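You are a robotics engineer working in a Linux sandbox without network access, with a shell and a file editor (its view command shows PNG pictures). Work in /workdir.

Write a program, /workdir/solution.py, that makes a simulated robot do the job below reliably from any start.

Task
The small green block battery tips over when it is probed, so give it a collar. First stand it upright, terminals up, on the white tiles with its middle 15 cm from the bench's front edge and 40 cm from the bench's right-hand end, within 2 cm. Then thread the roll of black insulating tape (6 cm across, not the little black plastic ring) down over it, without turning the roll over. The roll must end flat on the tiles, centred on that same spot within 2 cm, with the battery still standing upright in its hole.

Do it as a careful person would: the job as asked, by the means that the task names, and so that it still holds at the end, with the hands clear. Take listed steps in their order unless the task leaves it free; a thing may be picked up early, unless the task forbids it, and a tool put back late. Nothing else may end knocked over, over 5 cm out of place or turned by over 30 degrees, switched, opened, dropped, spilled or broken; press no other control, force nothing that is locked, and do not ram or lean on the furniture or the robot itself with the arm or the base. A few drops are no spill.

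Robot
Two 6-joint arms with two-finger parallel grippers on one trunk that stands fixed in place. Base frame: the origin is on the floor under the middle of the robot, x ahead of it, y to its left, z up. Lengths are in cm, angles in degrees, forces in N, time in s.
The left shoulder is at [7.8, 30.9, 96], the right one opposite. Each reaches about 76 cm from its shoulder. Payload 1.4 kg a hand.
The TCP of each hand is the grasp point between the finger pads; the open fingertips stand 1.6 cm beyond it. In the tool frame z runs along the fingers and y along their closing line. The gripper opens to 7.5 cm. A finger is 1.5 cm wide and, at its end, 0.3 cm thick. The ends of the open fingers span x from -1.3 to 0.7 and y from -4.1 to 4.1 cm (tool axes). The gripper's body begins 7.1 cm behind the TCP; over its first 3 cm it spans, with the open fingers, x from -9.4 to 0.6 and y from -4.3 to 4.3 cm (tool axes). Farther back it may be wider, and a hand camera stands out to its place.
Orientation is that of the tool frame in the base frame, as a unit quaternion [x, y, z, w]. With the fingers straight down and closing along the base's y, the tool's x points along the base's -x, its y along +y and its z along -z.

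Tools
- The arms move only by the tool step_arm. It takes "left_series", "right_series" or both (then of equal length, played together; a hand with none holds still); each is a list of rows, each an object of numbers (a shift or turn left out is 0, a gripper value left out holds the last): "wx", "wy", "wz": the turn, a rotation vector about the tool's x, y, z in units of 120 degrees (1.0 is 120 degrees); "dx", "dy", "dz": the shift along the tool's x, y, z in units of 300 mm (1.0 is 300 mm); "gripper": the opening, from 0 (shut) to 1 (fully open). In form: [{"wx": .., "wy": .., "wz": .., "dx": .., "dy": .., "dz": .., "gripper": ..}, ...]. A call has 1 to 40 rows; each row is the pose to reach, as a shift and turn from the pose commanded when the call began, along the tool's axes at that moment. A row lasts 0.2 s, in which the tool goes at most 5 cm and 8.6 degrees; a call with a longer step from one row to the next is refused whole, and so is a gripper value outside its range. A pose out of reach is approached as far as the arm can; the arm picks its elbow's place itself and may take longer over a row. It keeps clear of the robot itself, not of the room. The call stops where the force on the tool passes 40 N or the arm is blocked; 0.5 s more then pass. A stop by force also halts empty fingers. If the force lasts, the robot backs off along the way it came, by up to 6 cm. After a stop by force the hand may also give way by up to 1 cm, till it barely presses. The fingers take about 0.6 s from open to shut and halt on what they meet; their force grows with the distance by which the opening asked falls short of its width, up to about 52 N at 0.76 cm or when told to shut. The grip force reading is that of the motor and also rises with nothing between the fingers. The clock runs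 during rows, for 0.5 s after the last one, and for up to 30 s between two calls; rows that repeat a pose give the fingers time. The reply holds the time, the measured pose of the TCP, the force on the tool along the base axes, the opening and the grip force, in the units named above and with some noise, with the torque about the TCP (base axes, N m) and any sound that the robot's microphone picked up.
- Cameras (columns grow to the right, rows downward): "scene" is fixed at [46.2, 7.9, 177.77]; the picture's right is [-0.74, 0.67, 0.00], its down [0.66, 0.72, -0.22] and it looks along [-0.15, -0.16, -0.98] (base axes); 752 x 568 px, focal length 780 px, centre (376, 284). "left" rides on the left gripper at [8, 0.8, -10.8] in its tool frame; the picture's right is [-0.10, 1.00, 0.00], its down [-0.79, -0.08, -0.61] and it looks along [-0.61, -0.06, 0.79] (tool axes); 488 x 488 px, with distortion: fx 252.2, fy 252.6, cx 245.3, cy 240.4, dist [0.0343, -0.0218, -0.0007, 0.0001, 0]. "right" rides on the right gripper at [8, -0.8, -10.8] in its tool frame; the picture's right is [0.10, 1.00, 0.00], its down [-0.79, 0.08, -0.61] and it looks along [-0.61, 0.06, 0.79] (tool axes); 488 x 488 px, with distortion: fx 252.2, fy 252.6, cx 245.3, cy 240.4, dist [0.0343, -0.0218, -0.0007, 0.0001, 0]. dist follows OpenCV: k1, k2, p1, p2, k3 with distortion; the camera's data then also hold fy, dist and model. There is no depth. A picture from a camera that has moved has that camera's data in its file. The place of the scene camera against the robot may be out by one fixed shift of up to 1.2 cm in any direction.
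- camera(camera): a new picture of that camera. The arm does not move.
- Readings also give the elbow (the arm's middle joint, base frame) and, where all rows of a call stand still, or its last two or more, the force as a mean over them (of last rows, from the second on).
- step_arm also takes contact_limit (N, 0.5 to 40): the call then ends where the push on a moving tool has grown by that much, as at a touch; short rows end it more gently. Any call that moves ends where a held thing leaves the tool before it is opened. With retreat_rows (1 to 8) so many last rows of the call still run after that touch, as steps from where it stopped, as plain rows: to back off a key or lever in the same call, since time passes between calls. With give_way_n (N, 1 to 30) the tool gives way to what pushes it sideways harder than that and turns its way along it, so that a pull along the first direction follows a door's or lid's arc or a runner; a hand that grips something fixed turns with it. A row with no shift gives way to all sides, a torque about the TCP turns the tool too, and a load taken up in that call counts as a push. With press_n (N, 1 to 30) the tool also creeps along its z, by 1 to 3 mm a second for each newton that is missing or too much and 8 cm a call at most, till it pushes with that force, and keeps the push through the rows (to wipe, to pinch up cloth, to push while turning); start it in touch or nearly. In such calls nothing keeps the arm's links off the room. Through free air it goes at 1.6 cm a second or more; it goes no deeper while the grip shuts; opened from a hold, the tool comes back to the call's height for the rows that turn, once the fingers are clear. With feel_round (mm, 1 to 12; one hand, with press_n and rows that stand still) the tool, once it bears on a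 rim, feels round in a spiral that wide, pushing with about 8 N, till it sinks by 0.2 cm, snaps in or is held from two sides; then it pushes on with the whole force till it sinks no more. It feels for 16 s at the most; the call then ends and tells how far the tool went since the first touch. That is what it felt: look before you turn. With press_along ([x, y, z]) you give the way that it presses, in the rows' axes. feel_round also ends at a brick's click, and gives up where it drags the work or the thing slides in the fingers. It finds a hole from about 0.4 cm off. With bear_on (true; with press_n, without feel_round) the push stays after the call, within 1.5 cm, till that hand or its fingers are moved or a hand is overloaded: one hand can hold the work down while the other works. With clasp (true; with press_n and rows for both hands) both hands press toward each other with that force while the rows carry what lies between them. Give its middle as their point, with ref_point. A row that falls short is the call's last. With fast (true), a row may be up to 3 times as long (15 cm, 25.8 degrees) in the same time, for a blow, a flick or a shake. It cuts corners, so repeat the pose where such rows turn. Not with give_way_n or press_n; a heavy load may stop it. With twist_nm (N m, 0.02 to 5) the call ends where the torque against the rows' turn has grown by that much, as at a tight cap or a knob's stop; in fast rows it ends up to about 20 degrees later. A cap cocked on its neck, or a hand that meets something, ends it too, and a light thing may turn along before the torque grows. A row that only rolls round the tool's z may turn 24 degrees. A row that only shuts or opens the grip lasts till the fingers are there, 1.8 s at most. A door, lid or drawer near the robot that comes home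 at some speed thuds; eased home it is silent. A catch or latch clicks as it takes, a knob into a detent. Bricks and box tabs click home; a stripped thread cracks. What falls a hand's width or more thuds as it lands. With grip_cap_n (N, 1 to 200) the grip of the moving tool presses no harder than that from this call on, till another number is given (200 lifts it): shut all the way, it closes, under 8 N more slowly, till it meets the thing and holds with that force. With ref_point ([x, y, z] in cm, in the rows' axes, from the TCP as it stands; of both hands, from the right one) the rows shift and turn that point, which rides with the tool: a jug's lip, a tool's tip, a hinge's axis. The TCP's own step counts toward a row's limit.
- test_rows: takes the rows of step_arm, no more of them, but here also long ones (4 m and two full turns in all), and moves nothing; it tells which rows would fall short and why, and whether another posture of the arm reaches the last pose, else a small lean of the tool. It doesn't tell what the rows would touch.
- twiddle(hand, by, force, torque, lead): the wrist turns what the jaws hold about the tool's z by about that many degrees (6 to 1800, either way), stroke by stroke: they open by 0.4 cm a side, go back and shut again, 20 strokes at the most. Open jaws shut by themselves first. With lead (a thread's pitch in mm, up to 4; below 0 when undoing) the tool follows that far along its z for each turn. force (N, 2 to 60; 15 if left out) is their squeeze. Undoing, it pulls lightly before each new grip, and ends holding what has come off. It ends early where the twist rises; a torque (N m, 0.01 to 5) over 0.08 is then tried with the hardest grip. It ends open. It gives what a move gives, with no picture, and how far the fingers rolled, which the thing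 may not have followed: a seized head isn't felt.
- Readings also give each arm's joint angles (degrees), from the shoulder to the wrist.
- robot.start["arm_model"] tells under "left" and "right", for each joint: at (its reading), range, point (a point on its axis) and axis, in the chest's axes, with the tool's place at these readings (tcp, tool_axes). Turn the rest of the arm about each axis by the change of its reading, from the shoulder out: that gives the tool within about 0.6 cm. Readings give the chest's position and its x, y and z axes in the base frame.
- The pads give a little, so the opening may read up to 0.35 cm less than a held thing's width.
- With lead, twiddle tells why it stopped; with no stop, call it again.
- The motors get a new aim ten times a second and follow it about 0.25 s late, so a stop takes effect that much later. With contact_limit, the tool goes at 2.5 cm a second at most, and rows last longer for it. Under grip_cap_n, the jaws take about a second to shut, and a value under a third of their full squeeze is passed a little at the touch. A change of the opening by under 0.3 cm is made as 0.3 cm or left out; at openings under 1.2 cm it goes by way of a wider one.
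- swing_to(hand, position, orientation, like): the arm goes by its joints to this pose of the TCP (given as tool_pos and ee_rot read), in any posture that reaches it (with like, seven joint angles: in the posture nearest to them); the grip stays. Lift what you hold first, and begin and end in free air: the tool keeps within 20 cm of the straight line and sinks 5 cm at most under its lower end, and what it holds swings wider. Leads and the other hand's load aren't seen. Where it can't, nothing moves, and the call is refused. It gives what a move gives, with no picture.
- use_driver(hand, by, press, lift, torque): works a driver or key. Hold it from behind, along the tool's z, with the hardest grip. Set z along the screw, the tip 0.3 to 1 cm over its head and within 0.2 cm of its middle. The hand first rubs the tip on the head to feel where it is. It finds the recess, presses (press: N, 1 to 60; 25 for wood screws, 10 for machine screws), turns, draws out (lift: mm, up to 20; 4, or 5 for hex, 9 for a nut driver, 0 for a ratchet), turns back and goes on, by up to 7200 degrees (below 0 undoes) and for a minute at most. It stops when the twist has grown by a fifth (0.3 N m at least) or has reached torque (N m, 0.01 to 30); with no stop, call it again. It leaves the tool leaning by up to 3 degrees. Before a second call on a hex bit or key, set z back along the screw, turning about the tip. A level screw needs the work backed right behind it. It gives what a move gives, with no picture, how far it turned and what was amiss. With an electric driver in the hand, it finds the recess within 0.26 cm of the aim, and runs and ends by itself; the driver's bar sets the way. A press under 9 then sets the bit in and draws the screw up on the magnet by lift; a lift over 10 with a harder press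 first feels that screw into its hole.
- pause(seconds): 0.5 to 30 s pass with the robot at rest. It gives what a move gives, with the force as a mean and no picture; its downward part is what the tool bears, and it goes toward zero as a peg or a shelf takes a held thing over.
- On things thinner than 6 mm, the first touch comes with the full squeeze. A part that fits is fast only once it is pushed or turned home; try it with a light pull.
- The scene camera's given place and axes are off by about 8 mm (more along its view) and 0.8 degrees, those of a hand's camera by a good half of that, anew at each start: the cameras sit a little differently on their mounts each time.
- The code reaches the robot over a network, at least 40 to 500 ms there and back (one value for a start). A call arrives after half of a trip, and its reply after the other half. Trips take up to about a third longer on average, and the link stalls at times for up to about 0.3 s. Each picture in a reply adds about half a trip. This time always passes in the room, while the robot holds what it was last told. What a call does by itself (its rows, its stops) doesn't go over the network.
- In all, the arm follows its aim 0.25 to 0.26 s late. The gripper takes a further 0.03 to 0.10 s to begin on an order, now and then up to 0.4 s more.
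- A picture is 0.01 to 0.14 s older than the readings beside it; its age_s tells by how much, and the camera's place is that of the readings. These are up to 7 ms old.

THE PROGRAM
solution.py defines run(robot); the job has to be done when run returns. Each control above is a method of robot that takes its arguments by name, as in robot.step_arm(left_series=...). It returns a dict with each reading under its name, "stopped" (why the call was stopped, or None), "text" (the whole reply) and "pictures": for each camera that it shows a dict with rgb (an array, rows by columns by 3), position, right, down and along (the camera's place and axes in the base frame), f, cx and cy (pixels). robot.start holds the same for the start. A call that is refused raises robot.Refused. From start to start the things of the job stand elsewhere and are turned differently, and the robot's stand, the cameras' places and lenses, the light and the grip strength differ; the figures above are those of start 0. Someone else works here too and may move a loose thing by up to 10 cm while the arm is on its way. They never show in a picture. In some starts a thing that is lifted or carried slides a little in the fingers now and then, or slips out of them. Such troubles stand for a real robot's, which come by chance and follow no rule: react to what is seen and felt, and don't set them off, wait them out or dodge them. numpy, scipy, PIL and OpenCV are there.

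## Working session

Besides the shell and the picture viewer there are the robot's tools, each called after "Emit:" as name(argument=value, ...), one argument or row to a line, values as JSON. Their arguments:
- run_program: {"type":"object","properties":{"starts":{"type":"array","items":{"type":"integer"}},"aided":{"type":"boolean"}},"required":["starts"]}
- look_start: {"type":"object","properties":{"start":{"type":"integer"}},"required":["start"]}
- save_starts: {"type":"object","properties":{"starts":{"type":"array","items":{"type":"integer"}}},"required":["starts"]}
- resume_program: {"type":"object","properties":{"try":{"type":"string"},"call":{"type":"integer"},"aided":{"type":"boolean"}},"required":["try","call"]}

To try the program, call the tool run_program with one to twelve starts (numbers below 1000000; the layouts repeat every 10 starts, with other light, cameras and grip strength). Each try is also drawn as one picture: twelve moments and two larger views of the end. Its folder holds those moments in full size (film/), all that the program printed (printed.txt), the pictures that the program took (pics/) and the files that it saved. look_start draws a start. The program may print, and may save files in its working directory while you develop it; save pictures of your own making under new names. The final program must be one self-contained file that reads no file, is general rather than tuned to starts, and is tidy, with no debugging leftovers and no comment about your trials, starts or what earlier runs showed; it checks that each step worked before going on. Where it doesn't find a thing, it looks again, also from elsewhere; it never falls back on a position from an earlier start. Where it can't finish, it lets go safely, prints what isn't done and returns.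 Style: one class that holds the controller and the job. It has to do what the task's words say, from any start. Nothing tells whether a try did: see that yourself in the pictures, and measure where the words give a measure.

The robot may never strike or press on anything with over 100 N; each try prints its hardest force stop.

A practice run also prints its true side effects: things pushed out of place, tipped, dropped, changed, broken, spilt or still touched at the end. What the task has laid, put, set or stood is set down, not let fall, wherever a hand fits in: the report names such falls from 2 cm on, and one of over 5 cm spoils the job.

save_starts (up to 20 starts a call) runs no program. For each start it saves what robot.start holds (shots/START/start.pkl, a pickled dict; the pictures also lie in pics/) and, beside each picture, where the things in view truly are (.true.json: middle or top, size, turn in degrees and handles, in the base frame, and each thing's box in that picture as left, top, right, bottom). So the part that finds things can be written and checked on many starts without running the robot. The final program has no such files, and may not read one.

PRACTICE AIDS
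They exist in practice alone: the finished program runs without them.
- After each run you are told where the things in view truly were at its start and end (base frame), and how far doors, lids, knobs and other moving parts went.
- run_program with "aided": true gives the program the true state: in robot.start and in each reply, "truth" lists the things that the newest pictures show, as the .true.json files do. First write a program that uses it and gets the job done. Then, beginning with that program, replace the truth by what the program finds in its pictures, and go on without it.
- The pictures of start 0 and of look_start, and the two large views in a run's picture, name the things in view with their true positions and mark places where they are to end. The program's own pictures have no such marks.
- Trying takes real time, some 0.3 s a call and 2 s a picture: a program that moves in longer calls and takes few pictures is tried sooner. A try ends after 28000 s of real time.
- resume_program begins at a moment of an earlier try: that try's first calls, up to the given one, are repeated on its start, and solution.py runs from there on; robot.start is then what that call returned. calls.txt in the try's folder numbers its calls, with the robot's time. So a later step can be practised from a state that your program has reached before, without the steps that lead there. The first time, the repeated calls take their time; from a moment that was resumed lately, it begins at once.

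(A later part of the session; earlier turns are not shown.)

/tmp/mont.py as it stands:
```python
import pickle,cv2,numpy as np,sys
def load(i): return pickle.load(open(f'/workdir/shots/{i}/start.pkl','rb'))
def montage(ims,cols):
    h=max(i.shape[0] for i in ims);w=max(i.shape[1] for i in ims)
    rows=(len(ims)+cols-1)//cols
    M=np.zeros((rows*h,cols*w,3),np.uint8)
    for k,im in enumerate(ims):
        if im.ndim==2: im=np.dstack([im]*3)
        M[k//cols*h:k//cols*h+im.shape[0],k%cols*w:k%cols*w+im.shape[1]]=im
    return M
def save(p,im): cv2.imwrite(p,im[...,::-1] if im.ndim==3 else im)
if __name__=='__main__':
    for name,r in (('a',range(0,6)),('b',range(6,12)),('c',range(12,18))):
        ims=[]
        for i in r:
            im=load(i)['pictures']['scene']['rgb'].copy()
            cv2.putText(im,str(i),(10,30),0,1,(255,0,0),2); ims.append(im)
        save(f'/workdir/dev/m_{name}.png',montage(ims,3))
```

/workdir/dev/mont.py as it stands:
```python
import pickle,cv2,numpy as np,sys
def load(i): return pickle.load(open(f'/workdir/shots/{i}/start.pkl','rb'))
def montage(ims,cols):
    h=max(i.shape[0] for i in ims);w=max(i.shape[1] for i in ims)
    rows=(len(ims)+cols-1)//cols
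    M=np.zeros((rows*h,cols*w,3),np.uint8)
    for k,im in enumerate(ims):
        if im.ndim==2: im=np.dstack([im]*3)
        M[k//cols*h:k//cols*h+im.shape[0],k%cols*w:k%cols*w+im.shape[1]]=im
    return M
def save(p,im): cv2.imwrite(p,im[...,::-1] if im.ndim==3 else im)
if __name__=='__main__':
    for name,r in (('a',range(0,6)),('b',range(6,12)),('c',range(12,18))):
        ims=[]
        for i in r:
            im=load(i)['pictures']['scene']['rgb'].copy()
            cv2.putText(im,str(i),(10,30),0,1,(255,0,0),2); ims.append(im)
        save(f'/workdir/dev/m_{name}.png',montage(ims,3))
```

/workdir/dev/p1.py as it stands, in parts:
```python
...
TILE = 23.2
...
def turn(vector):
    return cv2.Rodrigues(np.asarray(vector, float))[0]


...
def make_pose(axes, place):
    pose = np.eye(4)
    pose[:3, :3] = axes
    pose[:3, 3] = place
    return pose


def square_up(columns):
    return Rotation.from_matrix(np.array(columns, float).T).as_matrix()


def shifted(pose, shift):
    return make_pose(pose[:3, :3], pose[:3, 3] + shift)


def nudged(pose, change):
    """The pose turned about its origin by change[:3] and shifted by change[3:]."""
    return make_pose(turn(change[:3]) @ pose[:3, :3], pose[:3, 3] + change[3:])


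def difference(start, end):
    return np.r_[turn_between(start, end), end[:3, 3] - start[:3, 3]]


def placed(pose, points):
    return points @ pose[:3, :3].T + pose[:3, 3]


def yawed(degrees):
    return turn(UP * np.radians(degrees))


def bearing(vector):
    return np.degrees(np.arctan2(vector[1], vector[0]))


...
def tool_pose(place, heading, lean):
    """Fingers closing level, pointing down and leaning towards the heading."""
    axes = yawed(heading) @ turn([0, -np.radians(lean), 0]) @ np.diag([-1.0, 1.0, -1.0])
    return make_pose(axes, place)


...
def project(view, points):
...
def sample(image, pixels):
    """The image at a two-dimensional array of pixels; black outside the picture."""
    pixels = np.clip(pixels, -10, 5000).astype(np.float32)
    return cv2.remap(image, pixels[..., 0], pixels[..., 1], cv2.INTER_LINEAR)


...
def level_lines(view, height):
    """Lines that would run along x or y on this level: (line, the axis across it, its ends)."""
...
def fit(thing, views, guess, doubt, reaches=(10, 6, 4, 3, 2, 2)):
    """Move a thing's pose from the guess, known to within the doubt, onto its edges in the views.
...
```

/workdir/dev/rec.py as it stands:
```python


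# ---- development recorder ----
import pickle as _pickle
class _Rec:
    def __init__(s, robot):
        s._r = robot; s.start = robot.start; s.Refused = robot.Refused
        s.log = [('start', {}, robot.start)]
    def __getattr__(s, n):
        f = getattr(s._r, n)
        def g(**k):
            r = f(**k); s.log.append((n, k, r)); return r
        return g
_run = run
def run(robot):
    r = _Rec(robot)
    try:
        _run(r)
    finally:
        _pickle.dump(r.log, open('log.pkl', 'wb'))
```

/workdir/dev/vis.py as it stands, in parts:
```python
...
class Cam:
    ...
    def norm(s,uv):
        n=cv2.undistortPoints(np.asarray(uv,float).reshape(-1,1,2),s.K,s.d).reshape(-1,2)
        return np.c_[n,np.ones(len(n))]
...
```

View /workdir/start0/pics/000_scene.png

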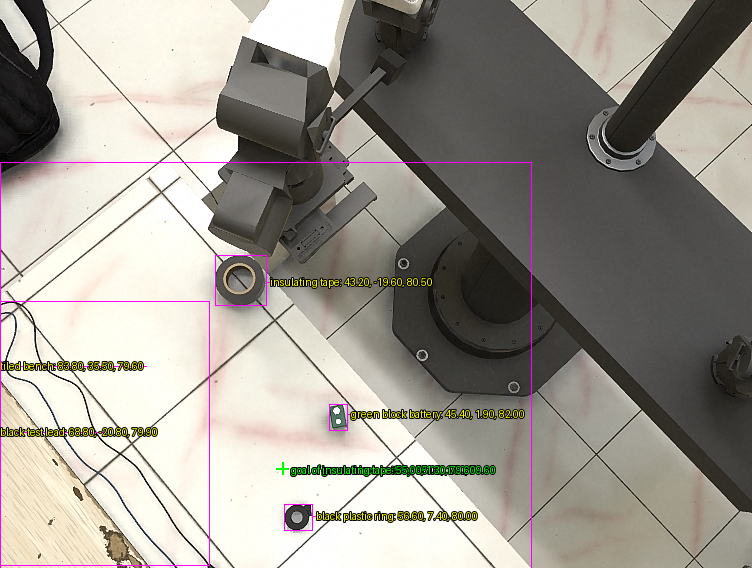

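```bash
cd /workdir/dev; cat t8.py; cat t6.py; cat t7.py; python -c "
import pickle,numpy as np
from mont import *
L=pickle.load(open('/workdir/runs/003_start0/log.pkl','rb'))
ims=[]
for i,(n,k,r) in enumerate(L):
    for h,p in r['pictures'].items():
        if h!='scene':
            im=p['rgb'].copy();cv2.putText(im,f'{i}{h[0]}',(10,470),0,1,(255,0,0),2);ims.append(cv2.resize(im,(366,366),interpolation=cv2.INTER_AREA))
save('m_b.png',montage(ims,5))
print(L[0][2]['arm_model'])
print(L[0][2]['truth'][:40])
"; cat /workdir/runs/003_start0/printed.txt | head -50
```

```text
from kin import *
np.set_printoptions(precision=2,suppress=True,linewidth=220,floatmode='fixed',sign=' ')
L=pickle.load(open('/workdir/runs/003_start0/log.pkl','rb'))
A=Arm(L[0][2]['arm_model']['left'],L[0][2]['chest position'])
prev=None
for n,k,r in L[39:]:
    if n=='swing_to': p=np.array(k['position']);R=Rot.from_quat(k['orientation']).as_matrix()
    elif n=='step_arm':
        d=k['left_series'][0];p=p+R@np.array([d['dx'],d['dy'],d['dz']])*30
    q=np.delete(r['left_joint angles'],2);qc,e=A.ik(p,R,q)
    q2,e=A.ik(np.array(r['left_tool_pos']),Rot.from_quat(r['left_ee_rot']).as_matrix(),q)
    if prev is not None: print('dcmd',(qc-prev[1])[:4],'moved',(q2-prev[0])[:4],'cmd-read',(qc-q2))
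    prev=q2,qc
from ov import *
import p1,json,reg,vis
np.set_printoptions(precision=3,suppress=True,linewidth=220)
BX=[83.8,78.8,73.8,83.8,83.8,78.8,78.8,78.8,73.8,78.8];BY=[35.5,30.5,25.5,35.5,25.5,25.5,30.5,35.5,30.5,35.5]
rows=[];tips=[]
for i in range(40):
    st=load(i);o=np.array([BX[i%10]-83.8,BY[i%10]-35.5,0]);grid=(43.1+o[0],-35.7+o[1],79.6)
    p=st['pictures']['scene'];c=vis.Cam(p);ls,_=reg.ridge_lines(c)
    x,C,S,rr,(R,pp)=reg.register(c,ls,grid,np.diag([.012]*3+[1.]*3)**2)
    v=make_view(p);v.pose=make_pose(R,pp)
    T={t['name']:t for t in json.load(open(f'../shots/{i}/pics/000_scene.true.json'))['things']}
    if len(S)>=5:
      for n,th,hz in (('green block battery',BATTERY,2.25),('insulating tape',ROLL,.95)):
        if n in T:
            t=T[n];f=fit(th,[v],make_pose(yawed(t['yaw']),[*t['centre'][:2],79.6+hz]),spread([.3,.3,30],[2,2,.03]))
            if f.support>.6: rows.append([*(np.array(t['centre'])-o)[:2],*(f.pose[:3,3]-o)[:2],i%10,hz])
    for h in HANDS:
        v=make_view(st['pictures'][h]);Tt=make_pose(Rotation.from_quat(st[h+'_ee_rot']).as_matrix(),st[h+'_tool_pos'])
        M=np.linalg.inv(Tt)@v.stated;M[:3,3]=[8,.8 if h=='left' else -.8,-10.8]
        px=fingertip_pixels([v],M)
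        d=sight_lines(v,px)@M[:3,:3].T
        P=M[:3,3]+d*((1.6-M[2,3])/d[:,2:])
        tips.append([*P.mean(0)[:2],*(P[1]-P[0])[:2]])
r=np.array(rows)
for a in (0,1):
    k=np.polyfit(r[:,2+a],r[:,a],1);print(len(r),'pitch',23*k[0],'grid',np.polyval(k,(43.1,-35.7)[a]),'res',np.std(np.polyval(k,r[:,2+a])-r[:,a]))
t=np.array(tips);g=abs(t[:,2])<.15
print(g.sum(),len(t),t[g].mean(0),t[g].std(0),np.median(t,0));print(t[~g])
from ov import *
from scipy.optimize import least_squares
np.set_printoptions(precision=3,suppress=True,linewidth=220)
V=pickle.load(open('V.pkl','rb'))
def bundle(views,make,x0,pose0):
    # x: dims..., bias ; per-view shift
    n=len(x0);x=np.r_[x0,np.zeros(3),np.zeros(3*len(views))]
    def P(x,k): return nudged(pose0,np.r_[0,0,x[n],x[n+1]+x[n+3+3*k],x[n+2]+x[n+4+3*k],x[n+5+3*k]])
    for it in range(4):
        E=[]
        for k,v in enumerate(views):
            for j,(pts,ins,sg) in enumerate(make(x)):
                rim,uv,nn=outline(v,placed(P(x,k),pts));off=edge_offsets(v,uv,nn,3,ins,sg);g=~np.isnan(off)
                E.append((k,j,(uv+off[:,None]*nn)[g],nn[g],sg))
        def res(x):
            r=[];m=make(x)
            for k,j,q,nn,sg in E:
                uv=project(views[k],placed(P(x,k),m[j][0]))
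                r.append((q*nn).sum(1)-(nn@uv.T).max(1)+sg*x[n-1])
            return np.r_[np.concatenate(r),x[n+3:]/0.03,x[n]]
        s=least_squares(res,x,loss='cauchy',f_scale=.3,diff_step=None);x=s.x
    print(x[:n],P(x*np.r_[np.ones(n+3),np.zeros(len(x)-n-3)],0)[:3,3],np.median(abs(s.fun)),np.sqrt(np.diag(np.linalg.inv(s.jac.T@s.jac)))[:n]*.3)
bundle([V[i] for i in (4,8,12,14,16,21,25,27,33,35,38)],lambda x:[(rounded_box(x[:3],x[3])+[0,0,x[2]],is_green,1)],[1.32,.87,2.25,.2,0.1],make_pose(yawed(59),[45.4,1.9,79.6]))
bundle([V[i] for i in (4,6,14,16,21,33,35)],lambda x:[(np.vstack([circle(x[0],0),circle(x[0],x[1])]),is_black,1),(circle(x[2],x[1]),is_tan,-1)],[3.1,1.9,2.07,0.1],make_pose(yawed(0),[43.2,-19.6,79.6]))
{'left': {'at': [-27.37, 5.22, 0.0, 94.83, 79.7, 90.52, -27.21], 'range': [[-148.0, 173.0], [-88.0, 118.0], [0.0, 0.0], [2.0, 175.0], [-88.0, 88.0], [2.0, 178.0], [-118.0, 118.0]], 'point': [[6.0, 30.0, -4.09], [7.78, 30.92, 0.0], [7.78, 30.92, 0.0], [9.91, 32.02, 26.29], [32.27, 43.59, 27.92], [35.8, 45.43, 20.54], [32.29, 43.65, 16.99]], 'axis': [[0.0, 0.0, -1.0], [-0.4597, 0.8881, 0.0], [0.0, 0.0, 0.0], [-0.4597, 0.8881, 0.0], [-0.4597, 0.8881, 0.0], [0.8881, 0.4597, 0.0044], [0.0003, -0.0101, 1.0]], 'slides': [False, False, False, False, False, False, False], 'tcp': [27.89, 43.77, 3.89], 'tool_axes': [[-1.0, -0.0027, 0.0003], [-0.0027, 0.9999, 0.0101], [-0.0003, 0.0101, -1.0]]}, 'right': {'at': [26.82, 8.32, 0.0, 90.93, 80.58, 89.55, 26.79], 'range': [[-148.0, 173.0], [-88.0, 118.0], [0.0, 0.0], [2.0, 175.0], [-88.0, 88.0], [2.0, 178.0], [-118.0, 118.0]], 'point': [[6.0, -30.0, -4.09], [7.78, -29.1, 0.0], [7.78, -29.1, 0.0], [11.19, -27.37, 26.12], [33.63, -16.03, 28.1], [37.18, -14.24, 20.72], [33.65, -15.99, 17.17]], 'axis': [[0.0, 0.0, 1.0], [-0.4512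, 0.8924, 0.0], [0.0, 0.0, 0.0], [-0.4512, 0.8924, 0.0], [-0.4512, 0.8924, 0.0], [-0.8924, -0.4512, -0.0029], [-0.001, 0.0083, -1.0]], 'slides': [False, False, False, False, False, False, False], 'tcp': [29.24, -15.88, 4.08], 'tool_axes': [[-1.0, -0.0005, 0.001], [-0.0005, 1.0, 0.0083], [-0.001, 0.0083, -1.0]]}}
[{'name': 'green block battery', 'centre': [45.4, 1.9, 82.0], 'size': [2.6, 1.8, 4.8], 'yaw': 59.0, 'tilt': 0, 'foot_top_z': [79.6, 84.4]}, {'name': 'tiled bench', 'top': [83.8, 35.5, 79.6], 'size': [149.0, 87.5], 'yaw': -90.0}, {'name': 'insulating tape', 'centre': [43.2, -19.6, 80.5], 'size': [6.2, 6.2, 1.9], 'yaw': -95.0, 'tilt': 0, 'foot_top_z': [79.6, 81.5]}, {'name': 'black plastic ring', 'centre': [56.6, 7.4, 80.0], 'size': [3.0, 3.7, 0.8], 'yaw': -90.0, 'tilt': 0, 'foot_top_z': [79.6, 80.4]}, {'name': 'black test lead', 'centre': [68.8, -20.8, 79.9], 'corners': [[76.7, -36.9, 82.0], [68.4, 4.5, 80.0], [68.4, 4.5, 80.0], [67.3, -37.5, 79.7]], 'top_z': 82.0}]
dict_keys(['stopped', 'text', 'time_s', 'left_tool_pos', 'left_ee_rot', 'left_contact_force', 'left_wrist_torque', 'left_finger_gap', 'left_grip_force', 'left_joint angles', 'left_elbow', 'right_tool_pos', 'right_ee_rot', 'right_contact_force', 'right_wrist_torque', 'right_finger_gap', 'right_grip_force', 'right_joint angles', 'right_elbow', 'chest position', 'chest axes', 'truth', 'pictures', 'arm_model'])
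right (38, -25, 100) 0 0 t 1.0 err [-0.1   0.02  0.11] [ 0.23 -0.57 -0.11] [7.8, 20.8, 0.0, 74.9, 83.6, 89.9, 7.9] [-6.8, -0.2, -3.7] None []
taken dict_keys(['stopped', 'text', 'taken', 'truth', 'pictures'])
right (45, -20, 105) 0 15 t 2.3 err [ 0.01 -0.07  0.25] [ 0.21 -0.4   0.14] [14.3, 30.4, 0.0, 48.0, 86.6, 93.6, 13.7] [1.0, -1.2, 1.8] None []
right (45, -35, 100) 0 10 t 3.5 err [ 0.14 -0.25 -0.56] [-0.07  0.6  -0.47] [-7.3, 29.9, 0.0, 62.5, 78.3, 89.0, -6.8] [3.5, -0.8, -0.4] None []
refused (38, -15, 103) 90 0 it found no way there; nothing moved
right (50, -15, 100) 20 25 t 4.8 err [-0.16  0.26  0.28] [ 0.35 -0.3   0.48] [19.0, 30.5, 0.0, 61.5, 62.6, 89.2, -1.2] [0.9, 1.0, 0.1] None []
right (53, 0, 98) 30 35 t 6.0 err [-0.27  0.28  0.43] [ 0.08 -0.35  0.52] [33.2, 45.7, 0.0, 44.0, 55.0, 91.6, 2.2] [-11.6, -6.2, -3.6] None []
right (55, 1, 90) 30 30 t 7.1 err [-0.13  0.08 -0.45] [-0.22  0.17  0.2 ] [32.7, 59.8, 0.0, 36.4, 54.1, 91.3, 2.2] [7.9, 5.1, -0.1] None []
right (43.2, -19.6, 92) 15 30 t 8.9 err [-0.04  0.02 -0.27] [-0.34  0.62  0.16] [15.9, 9.8, 0.0, 110.5, 30.4, 90.5, 0.6] [5.3, 2.5, 0.1] None []
right (43.2, -19.6, 87) 15 30 t 10.0 err [0.19 0.11 0.51] [-0.03 -0.66  0.08] [15.9, 12.8, 0.0, 117.6, 19.1, 90.5, 0.6] [0.2, 1.3, 2.6] None []
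time_s: 11.5
left_tool_pos: [27.9, 43.76, 99.91]
left_ee_rot: [-0.001, 1.0, 0.005, 0.0]
left_contact_force: [-0.2, 0.4, -0.4]
left_mean force: [-0.21, 0.06, -0.11]
left_wrist_torque: [0.03, 0.01, 0.0]
left_finger_gap: 7.5
left_grip_force: 0.1
left_joint angles: [-27.3, 5.2, 0.0, 94.8, 79.7, 90.5, -27.2]
left_elbow: [9.89, 32.01, 122.3]
right_tool_pos: [43.33, -19.53, 87.41]
right_ee_rot: [-0.127, 0.957, 0.033, 0.26]
right_contact_force: [-1.2, -0.7, 1.0]
right_mean force: [-0.88, 0.05, 1.37]
right_wrist_torque: [0.0, 0.02, -0.06]
right_finger_gap: 0.0
right_grip_force: 40.1
right_joint angles: [15.9, 12.9, 0.0, 117.6, 19.1, 90.6, 0.6]
right_elbow: [13.59, -27.81, 121.71]
right joints allow a turn about the tool's z of: [120.0, -120.0]
chest position: [0.01, -0.01, 96.0]
chest axes: [[1.0, 0.0, 0.0], [0.0, 1.0, 0.0], [0.0, 0.0, 1.0]] []
right (43.2, -19.6, 100) 15 30 t 13.8 err [ 0.   -0.01 -0.22] [-0.11 -0.05  0.07] [15.7, 7.0, 0.0, 95.4, 47.6, 90.4, 0.5] [-1.9, 0.0, -3.7] None []
right (35, -25, 100) 0 0 t 14.9 err [-0.21  0.    0.07] [-0.11 -0.34  0.57] [8.7, 13.9, 0.0, 84.2, 81.6, 90.1, 8.1] [-5.5, -1.6, -3.3] None []
left (40, 30, 103) 0 5 t 16.2 err [-0.09  0.1   0.15] [ 0.   -0.39 -0.11] [-0.2, 21.7, 0.0, 66.0, 86.9, 90.0, -0.3] [-6.5, -0.5, -4.7] None []
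left (48, 15, 103) -20 22 t 17.4 err [-0.27 -0.12  0.1 ] [-0.04 -0.13 -0.42] [19.9, 31.1, 0.0, 53.1, 73.7, 89.8, -0.4] [-0.1, -1.3, 0.7] None []
left (53, 1, 98) -30 35 t 18.6 err [-0.31 -0.06 -0.06] [ 0.18  0.33 -0.38] [32.1, 43.9, 0.0, 48.0, 53.5, 90.9, 1.3] [-1.2, -0.4, 0.1] None []
left (55, 1, 90) -30 30 t 19.7 err [-0.29  0.02 -0.25] [0.4  0.64 0.07] [30.8, 54.9, 0.0, 45.1, 50.8, 90.5, 0.7] [-2.7, 1.3, -1.2] None []
left (45.4, 1.9, 92) -30 30 t 21.1 err [ 0.1  -0.05 -0.27] [ 0.01  0.57 -0.42] [35.9, 31.0, 0.0, 81.5, 38.1, 92.5, 4.8] [6.0, -3.7, 1.3] None []
left (45.4, 1.9, 88) -30 30 t 22.1 err [ 0.21 -0.17  0.88] [-0.78 -0.57 -0.43] [35.9, 31.6, 0.0, 87.6, 30.0, 92.5, 4.9] [-0.1, 0.1, 3.5] None []
left (50, 10, 92) -70 30 t 23.6 err [0.07 0.06 0.37] [ 0.14 -0.61  0.32] [20.4, 35.4, 0.0, 72.1, 51.3, 68.1, -45.3] [-1.8, 1.2, -0.4] None []
left (55, 1, 92) -30 30 t 25.1 err [-0.09  0.01  0.49] [-0.39 -0.19 -0.58] [30.6, 55.1, 0.0, 38.8, 55.7, 89.8, 0.2] [-11.8, 7.5, -3.3] None []
cmd [-0.   0.2  0. ] got [-0.09  0.05  0.52] [30.5, 55.0, 0.0, 38.9, 55.7, 89.8, 0.2] [-5.7, 3.6, -1.6] 25.9
cmd [-0.   0.4  0. ] got [-0.07  0.17  0.51] [30.4, 55.0, 0.0, 38.8, 55.7, 89.8, 0.1] [-5.6, 2.3, -0.9] 26.8
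cmd [0.  0.6 0. ] got [-0.06  0.34  0.47] [30.2, 55.1, 0.0, 38.7, 55.7, 89.7, 0.0] [-7.9, 3.2, -1.6] 27.6
cmd [-0.   0.8  0. ] got [-0.01  0.6   0.46] [30.0, 55.3, 0.0, 38.5, 55.7, 89.7, -0.1] [-7.1, 4.0, -2.3] 28.4
cmd [-0.  1.  0.] got [0.01 0.86 0.44] [29.7, 55.3, 0.0, 38.4, 55.8, 89.8, -0.3] [-13.6, 6.1, -3.2] 29.2
cmd [0.  1.2 0. ] got [0.02 0.99 0.46] [29.6, 55.3, 0.0, 38.4, 55.8, 89.7, -0.4] [-3.1, 1.7, -0.1] 30.0
cmd [0. 1. 0.] got [0.02 0.94 0.44] [29.6, 55.4, 0.0, 38.4, 55.8, 89.7, -0.4] [-5.7, 3.6, -1.2] 30.8
```

View /workdir/dev/m_b.png

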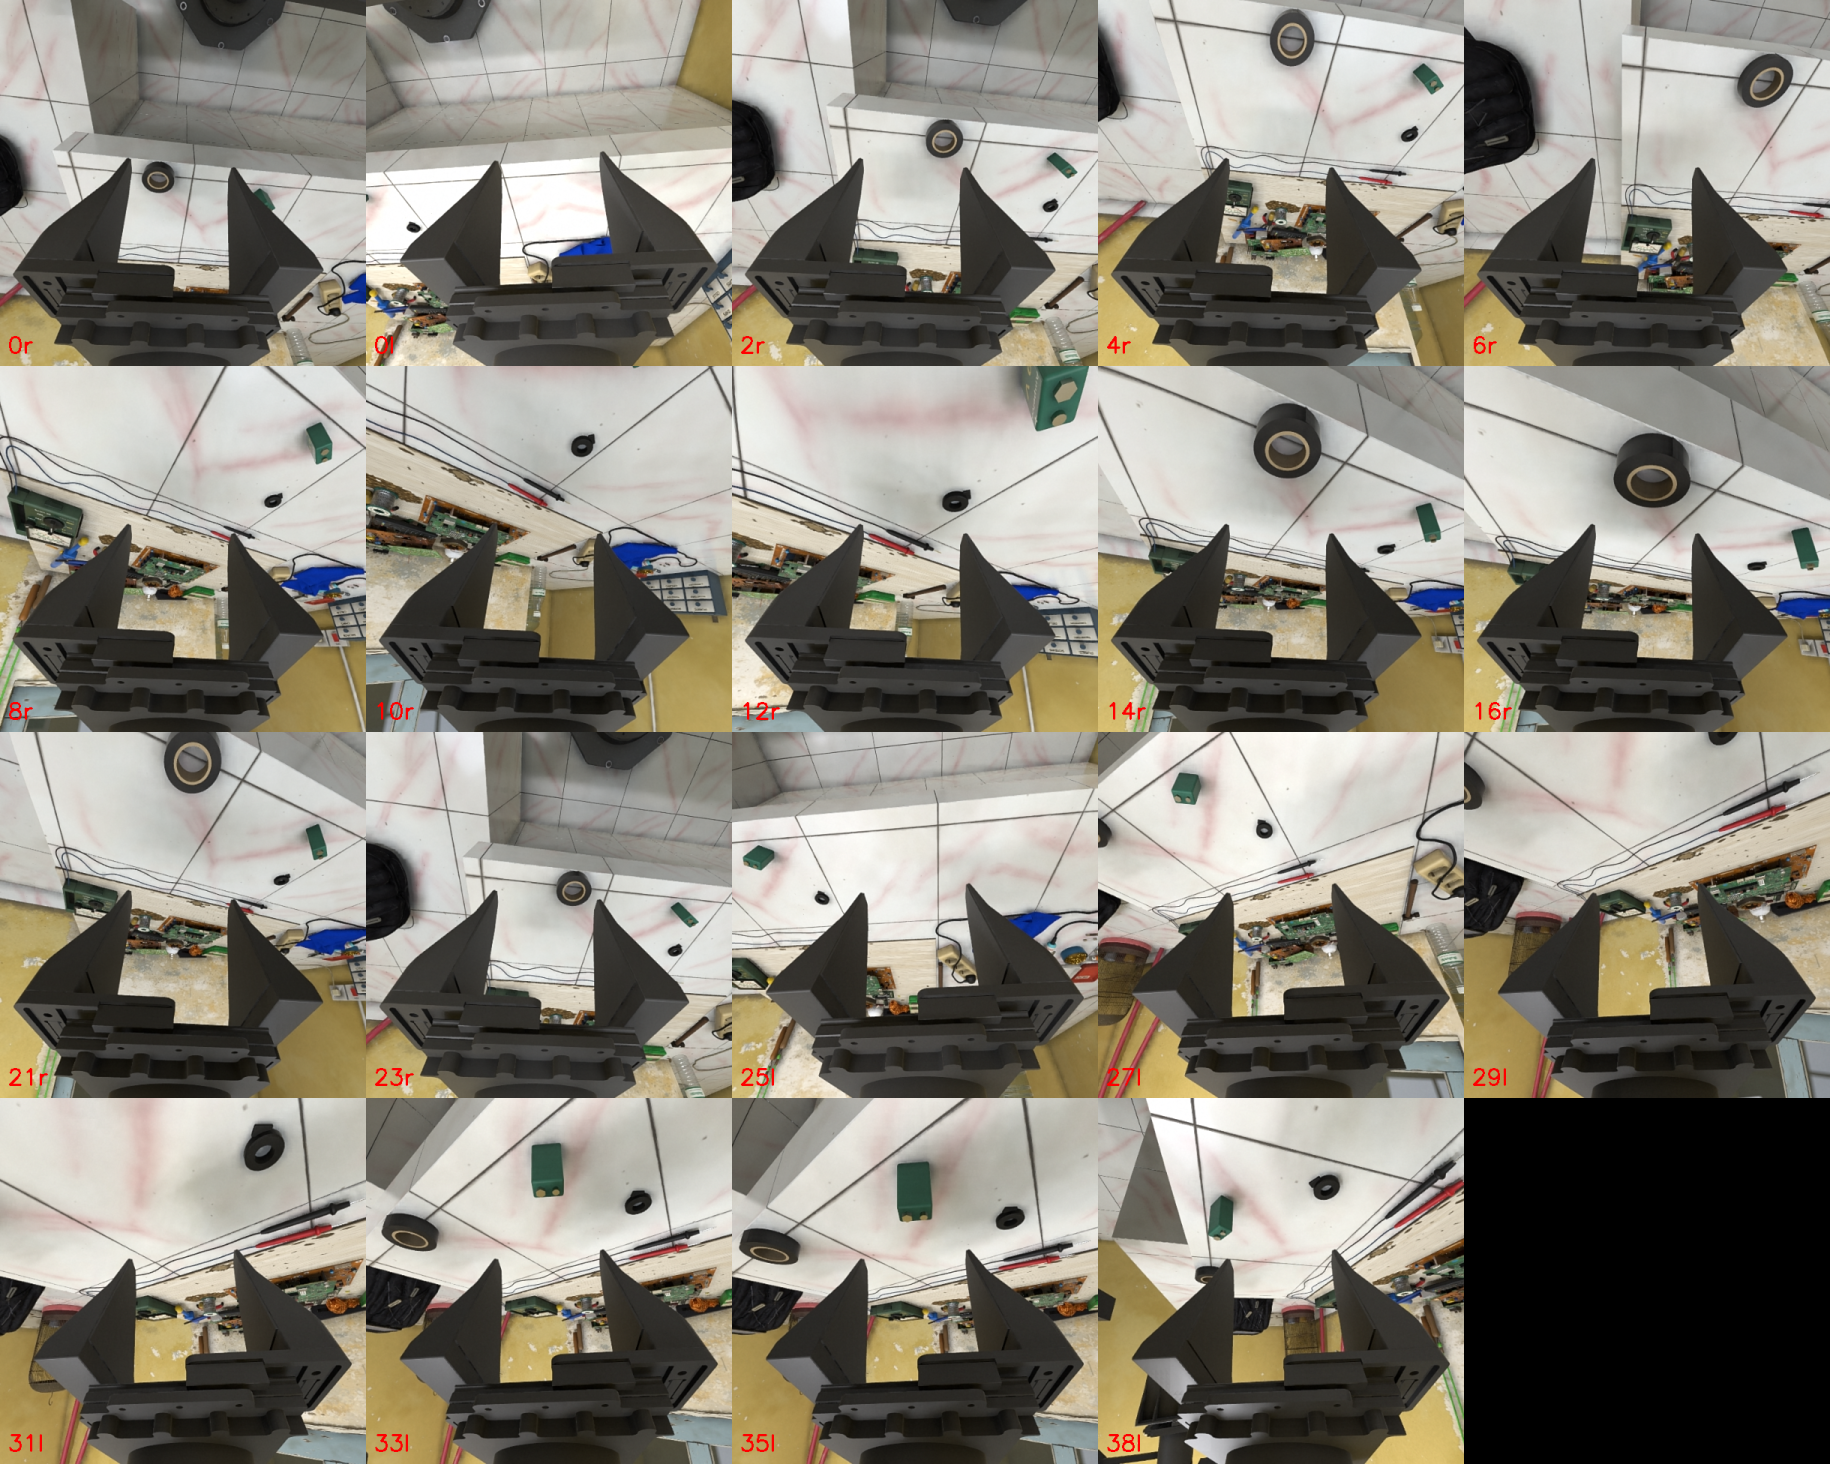

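```bash
cd /workdir/dev; python - <<'E'
import pickle
L=pickle.load(open('/workdir/runs/003_start0/log.pkl','rb'))
p=L[4][2]['pictures']['right'];print({k:v for k,v in p.items() if k!='rgb'})
print(L[3][2]['right_tool_pos'],L[3][2]['right_ee_rot'])
from mont import load
for i in range(10):
    s=load(i);print(s['left_tool_pos'],s['right_tool_pos'],s['chest position'],s['chest axes'][0])
E
cat > p1b.py <<'E'


# ---------------------------------------------------------------- the bench

def tile_grid(views):
    """The height and the offsets of the square grid that most lines of the views lie on."""
    offsets = np.arange(0, TILE, 0.1)
    best_score, best = -1, None
    for height in np.arange(60, 92, 0.25):
        votes = np.zeros((2, len(offsets)))
        for view in views:
            for line, axis, ends in level_lines(view, height):
                misses = (ends[0, axis] - offsets + TILE / 2) % TILE - TILE / 2
                votes[axis] += np.sqrt(line.length) * line.strength * np.exp(-(misses / 1.3) ** 2)
        if votes.max(axis=1).sum() > best_score:
            best_score, best = votes.max(axis=1).sum(), (height, offsets[votes.argmax(axis=1)])
    return SimpleNamespace(height=best[0], joints=best[1], corner=np.full(2, -np.inf))


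def match_joints(view, bench, pivot, covariance, squaring=np.zeros(3)):
    """The change of the camera's pose, about the pivot, that lays its lines on the bench's joints.

    Returns the change, its covariance and the number of lines that fit.
    """
    def camera(change):
        return shifted(nudged(make_pose(np.eye(3), np.zeros(3)), change) @ shifted(view.pose, -pivot), pivot)

    def solve(chosen, change):
        sights, along, anchors, noise = (np.concatenate(column) for column in zip(*chosen))
        for _ in range(3):
            pose = camera(change)
            rays = sights @ pose[:3, :3].T
            normals = np.cross(along, anchors - pose[:3, 3])
            scale = view.lens[0, 0] / np.linalg.norm(normals @ pose[:3, :2], axis=1) / noise
            misses = (normals * rays).sum(axis=1) * scale
            by_shift = np.cross(along, rays)
            slopes = np.c_[np.cross(rays, normals) + np.cross(pose[:3, 3] - pivot, by_shift), by_shift] * scale[:, None]
            remaining = np.linalg.inv(slopes.T @ slopes + stiffness)
            step = -remaining @ (slopes.T @ misses + stiffness @ change)
            change = change + step
        cost = ((misses + slopes @ step) ** 2).sum() + change @ stiffness @ change
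        return SimpleNamespace(chosen=chosen, change=change, covariance=remaining, cost=cost)

    stiffness = np.linalg.inv(covariance)
    first = np.r_[squaring, 0, 0, 0]
    candidates = []
    for line, axis, ends in level_lines(SimpleNamespace(lines=view.lines, pose=camera(first)), bench.height):
        anchor = np.r_[ends[0, :2], bench.height]
        anchor[axis] = bench.joints[axis] + TILE * np.round((anchor[axis] - bench.joints[axis]) / TILE)
        if anchor[axis] > bench.corner[axis] and ends[:, 1 - axis].mean() > bench.corner[1 - axis]:
            candidates.append((line.ends, [np.eye(3)[1 - axis]] * 2, [anchor] * 2, [0.15 + 12 / line.length] * 2))
    best = nothing = SimpleNamespace(chosen=[], change=np.zeros(6), covariance=covariance, cost=0.0)
    best_score = 0
    for seed in range(min(5, len(candidates))):
        state = nothing
        for candidate in candidates[seed:] + candidates[:seed]:
            wider = solve(state.chosen + [candidate], state.change if state.chosen else first)
            if wider.cost < state.cost + 14:
                state = wider
        score = sum(6 + 2 / noise[0] for *_, noise in state.chosen) - state.cost
        if score > best_score:
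            best_score, best = score, state
    return best.change, best.covariance, len(best.chosen)


def bench_edge(views, bench, axis):
    """Where the joints that run along this axis begin, or None if the views don't show that."""
    stations = np.arange(-90, 90, 0.1)
    joint, bare = np.zeros((2, len(stations)))
    for view, row in itertools.product(views, range(-4, 5)):
        points = np.full((len(stations), 3), bench.height)
        points[:, axis], points[:, 1 - axis] = stations, bench.joints[1 - axis] + row * TILE
        if points[0, 1 - axis] < bench.corner[1 - axis]:
            continue
        pixels = project(view, points)
        run = np.gradient(pixels, axis=0)
        pace = np.linalg.norm(run, axis=1)
        normals = run @ [[0, 1], [-1, 0]] / (pace[:, None] + 1e-9)
        before, middle, after = sample(view.image[..., 0], pixels + np.multiply.outer([-4, 0, 4], normals))
        ground = np.minimum(before, after)
        seen = (ground > 0.45) & (pace > 0.3)
        joint += seen & (middle < 0.85 * ground)
        bare += seen & (middle > 0.93 * ground)
    edge = np.cumsum(bare - joint).argmax()
    inside, outside = slice(edge, edge + 60), slice(max(edge - 40, 0), edge)
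    if joint[inside].sum() > 80 + bare[inside].sum() and bare[outside].sum() > 40 + joint[outside].sum():
        return stations[edge]
    return None


# ---------------------------------------------------------------- arms

def make_arm(model, chest):
    moving = [index for index, (low, high) in enumerate(model["range"]) if high > low]
    limits = np.radians(model["range"])[moving]
    limits[2, 0] += np.radians(18)    # keeps the elbow bent
    axes = np.array(model["axis"])[moving]
    return SimpleNamespace(moving=moving, limits=limits, at=np.radians(model["at"])[moving],
                           points=np.array(model["point"])[moving] + chest,
                           axes=axes / np.linalg.norm(axes, axis=1)[:, None],
                           tool=make_pose(square_up(model["tool_axes"]), np.add(model["tcp"], chest)))


def forward(arm, joints):
    """The tool's pose at these joint angles, and how it turns and shifts with each of them."""
    carried = np.eye(4)
    points, axes = [], []
    for point, axis, angle in zip(arm.points, arm.axes, joints - arm.at):
        points.append(placed(carried, point))
        axes.append(carried[:3, :3] @ axis)
        rotation = turn(axis * angle)
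        carried = carried @ make_pose(rotation, point - rotation @ point)
    pose = carried @ arm.tool
    return pose, np.c_[axes, np.cross(axes, pose[:3, 3] - points)].T


def inverse(arm, pose, joints=None):
    """Joint angles for a pose, and how many degrees they keep from their limits (-1: out of reach)."""
    if joints is None:
        outward = bearing(pose[:3, 3] - arm.points[0])
        roll = (outward - bearing(pose[:3, 1]) + 270) % 360 - 180
        joints = np.radians([outward * arm.axes[0, 2], 45, 65, 50, 90, np.clip(-roll * arm.axes[5, 2], -110, 110)])
    weights = np.array([20, 20, 20, 1, 1, 1])
    for _ in range(25):
        reached, slopes = forward(arm, joints)
        miss, slopes = weights * difference(reached, pose), weights[:, None] * slopes
        if np.linalg.norm(miss) < 0.002:
            return joints, np.degrees(abs(arm.limits - joints[:, None]).min())
        step = np.linalg.solve(slopes.T @ slopes + 0.3 * np.eye(6), slopes.T @ miss)
        joints = np.clip(joints + step * min(1, 0.45 / abs(step).max()), *arm.limits.T)
    return joints, -1.0
E
cat > ex2.py <<'E'


def run(robot):
    np.set_printoptions(precision=2,suppress=True,linewidth=200)
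    st=robot.start
    for h,t in [("right",(38,-40)),("right",(47,-10)),("right",None),("left",(47,22)),("left",(45,2))]:
        arm=make_arm(st['arm_model'][h],st['chest position'])
        if t is None:
            pose=tool_pose([28,-36,100],0,0)
        else:
          heading=bearing(np.array(t)-arm.points[0,:2])
          for lean,z in itertools.product((0,10,20,30,40),(100,97)):
            pose=tool_pose([0,0,z],heading,lean);cam=placed(pose,np.array([8,0,-10.8]))
            ahead=cam+yawed(heading)[:,0]*(cam[2]-80)*np.tan(np.radians(lean+14))
            pose=shifted(pose,np.r_[t-ahead[:2],0]);q,e=inverse(arm,pose)
            if e>3:break
          print(h,t,pose[:3,3],heading,lean,e)
        r=robot.swing_to(hand=h,position=pose[:3,3].tolist(),orientation=Rotation.from_matrix(pose[:3,:3]).as_quat().tolist())
        if t: robot.camera(camera=h)
E
cat p1.py p1b.py ex2.py rec.py > ../solution.py
```

```text
{'position': array([ 34.42, -20.93, 113.51]), 'right': array([-0.0967,  0.995 , -0.0248]), 'down': array([0.5952, 0.0778, 0.7997]), 'along': array([ 0.7977,  0.0625, -0.5999]), 'f': 252.2, 'cx': 245.3, 'cy': 240.4, 'fy': 252.6, 'dist': array([ 0.0343, -0.0218, -0.0007,  0.0001,  0.    ]), 'model': 'radial', 'age_s': 0.042}
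[45.01, -20.07, 105.25] [-0.001, 0.991, 0.002, 0.134]
[27.9, 43.76, 99.9] [29.25, -15.88, 100.08] [0.01, -0.01, 96.0] [1.0, -0.0002, 0.0]
[23.48, 49.34, 100.05] [27.05, -4.26, 100.16] [0.01, -0.01, 96.0] [1.0, -0.0002, 0.0]
[30.76, 12.83, 100.12] [29.79, -15.78, 102.93] [-0.01, 0.02, 96.0] [1.0, -0.0002, 0.0]
[24.81, 48.11, 99.93] [25.89, -8.61, 100.1] [-0.01, -0.01, 96.0] [1.0, 0.0, 0.0]
[26.08, 46.83, 99.93] [30.5, -14.45, 100.41] [-0.0, 0.0, 96.01] [1.0, -0.0002, 0.0]
[30.11, 14.55, 100.1] [30.83, -12.18, 100.13] [-0.02, 0.0, 96.02] [1.0, -0.0002, 0.0]
[22.05, 50.8, 99.94] [27.08, -3.47, 100.12] [-0.0, 0.0, 96.0] [1.0, 0.0, 0.0]
[30.89, 13.07, 97.12] [34.11, -19.68, 97.11] [0.01, 0.03, 96.01] [1.0, -0.0002, 0.0]
[26.66, 6.26, 100.14] [28.68, -17.21, 100.07] [-0.0, 0.02, 96.01] [1.0, 0.0, 0.0]
[32.67, 29.7, 100.05] [26.98, -3.25, 100.12] [-0.0, -0.0, 96.0] [1.0, -0.0002, 0.0]
```

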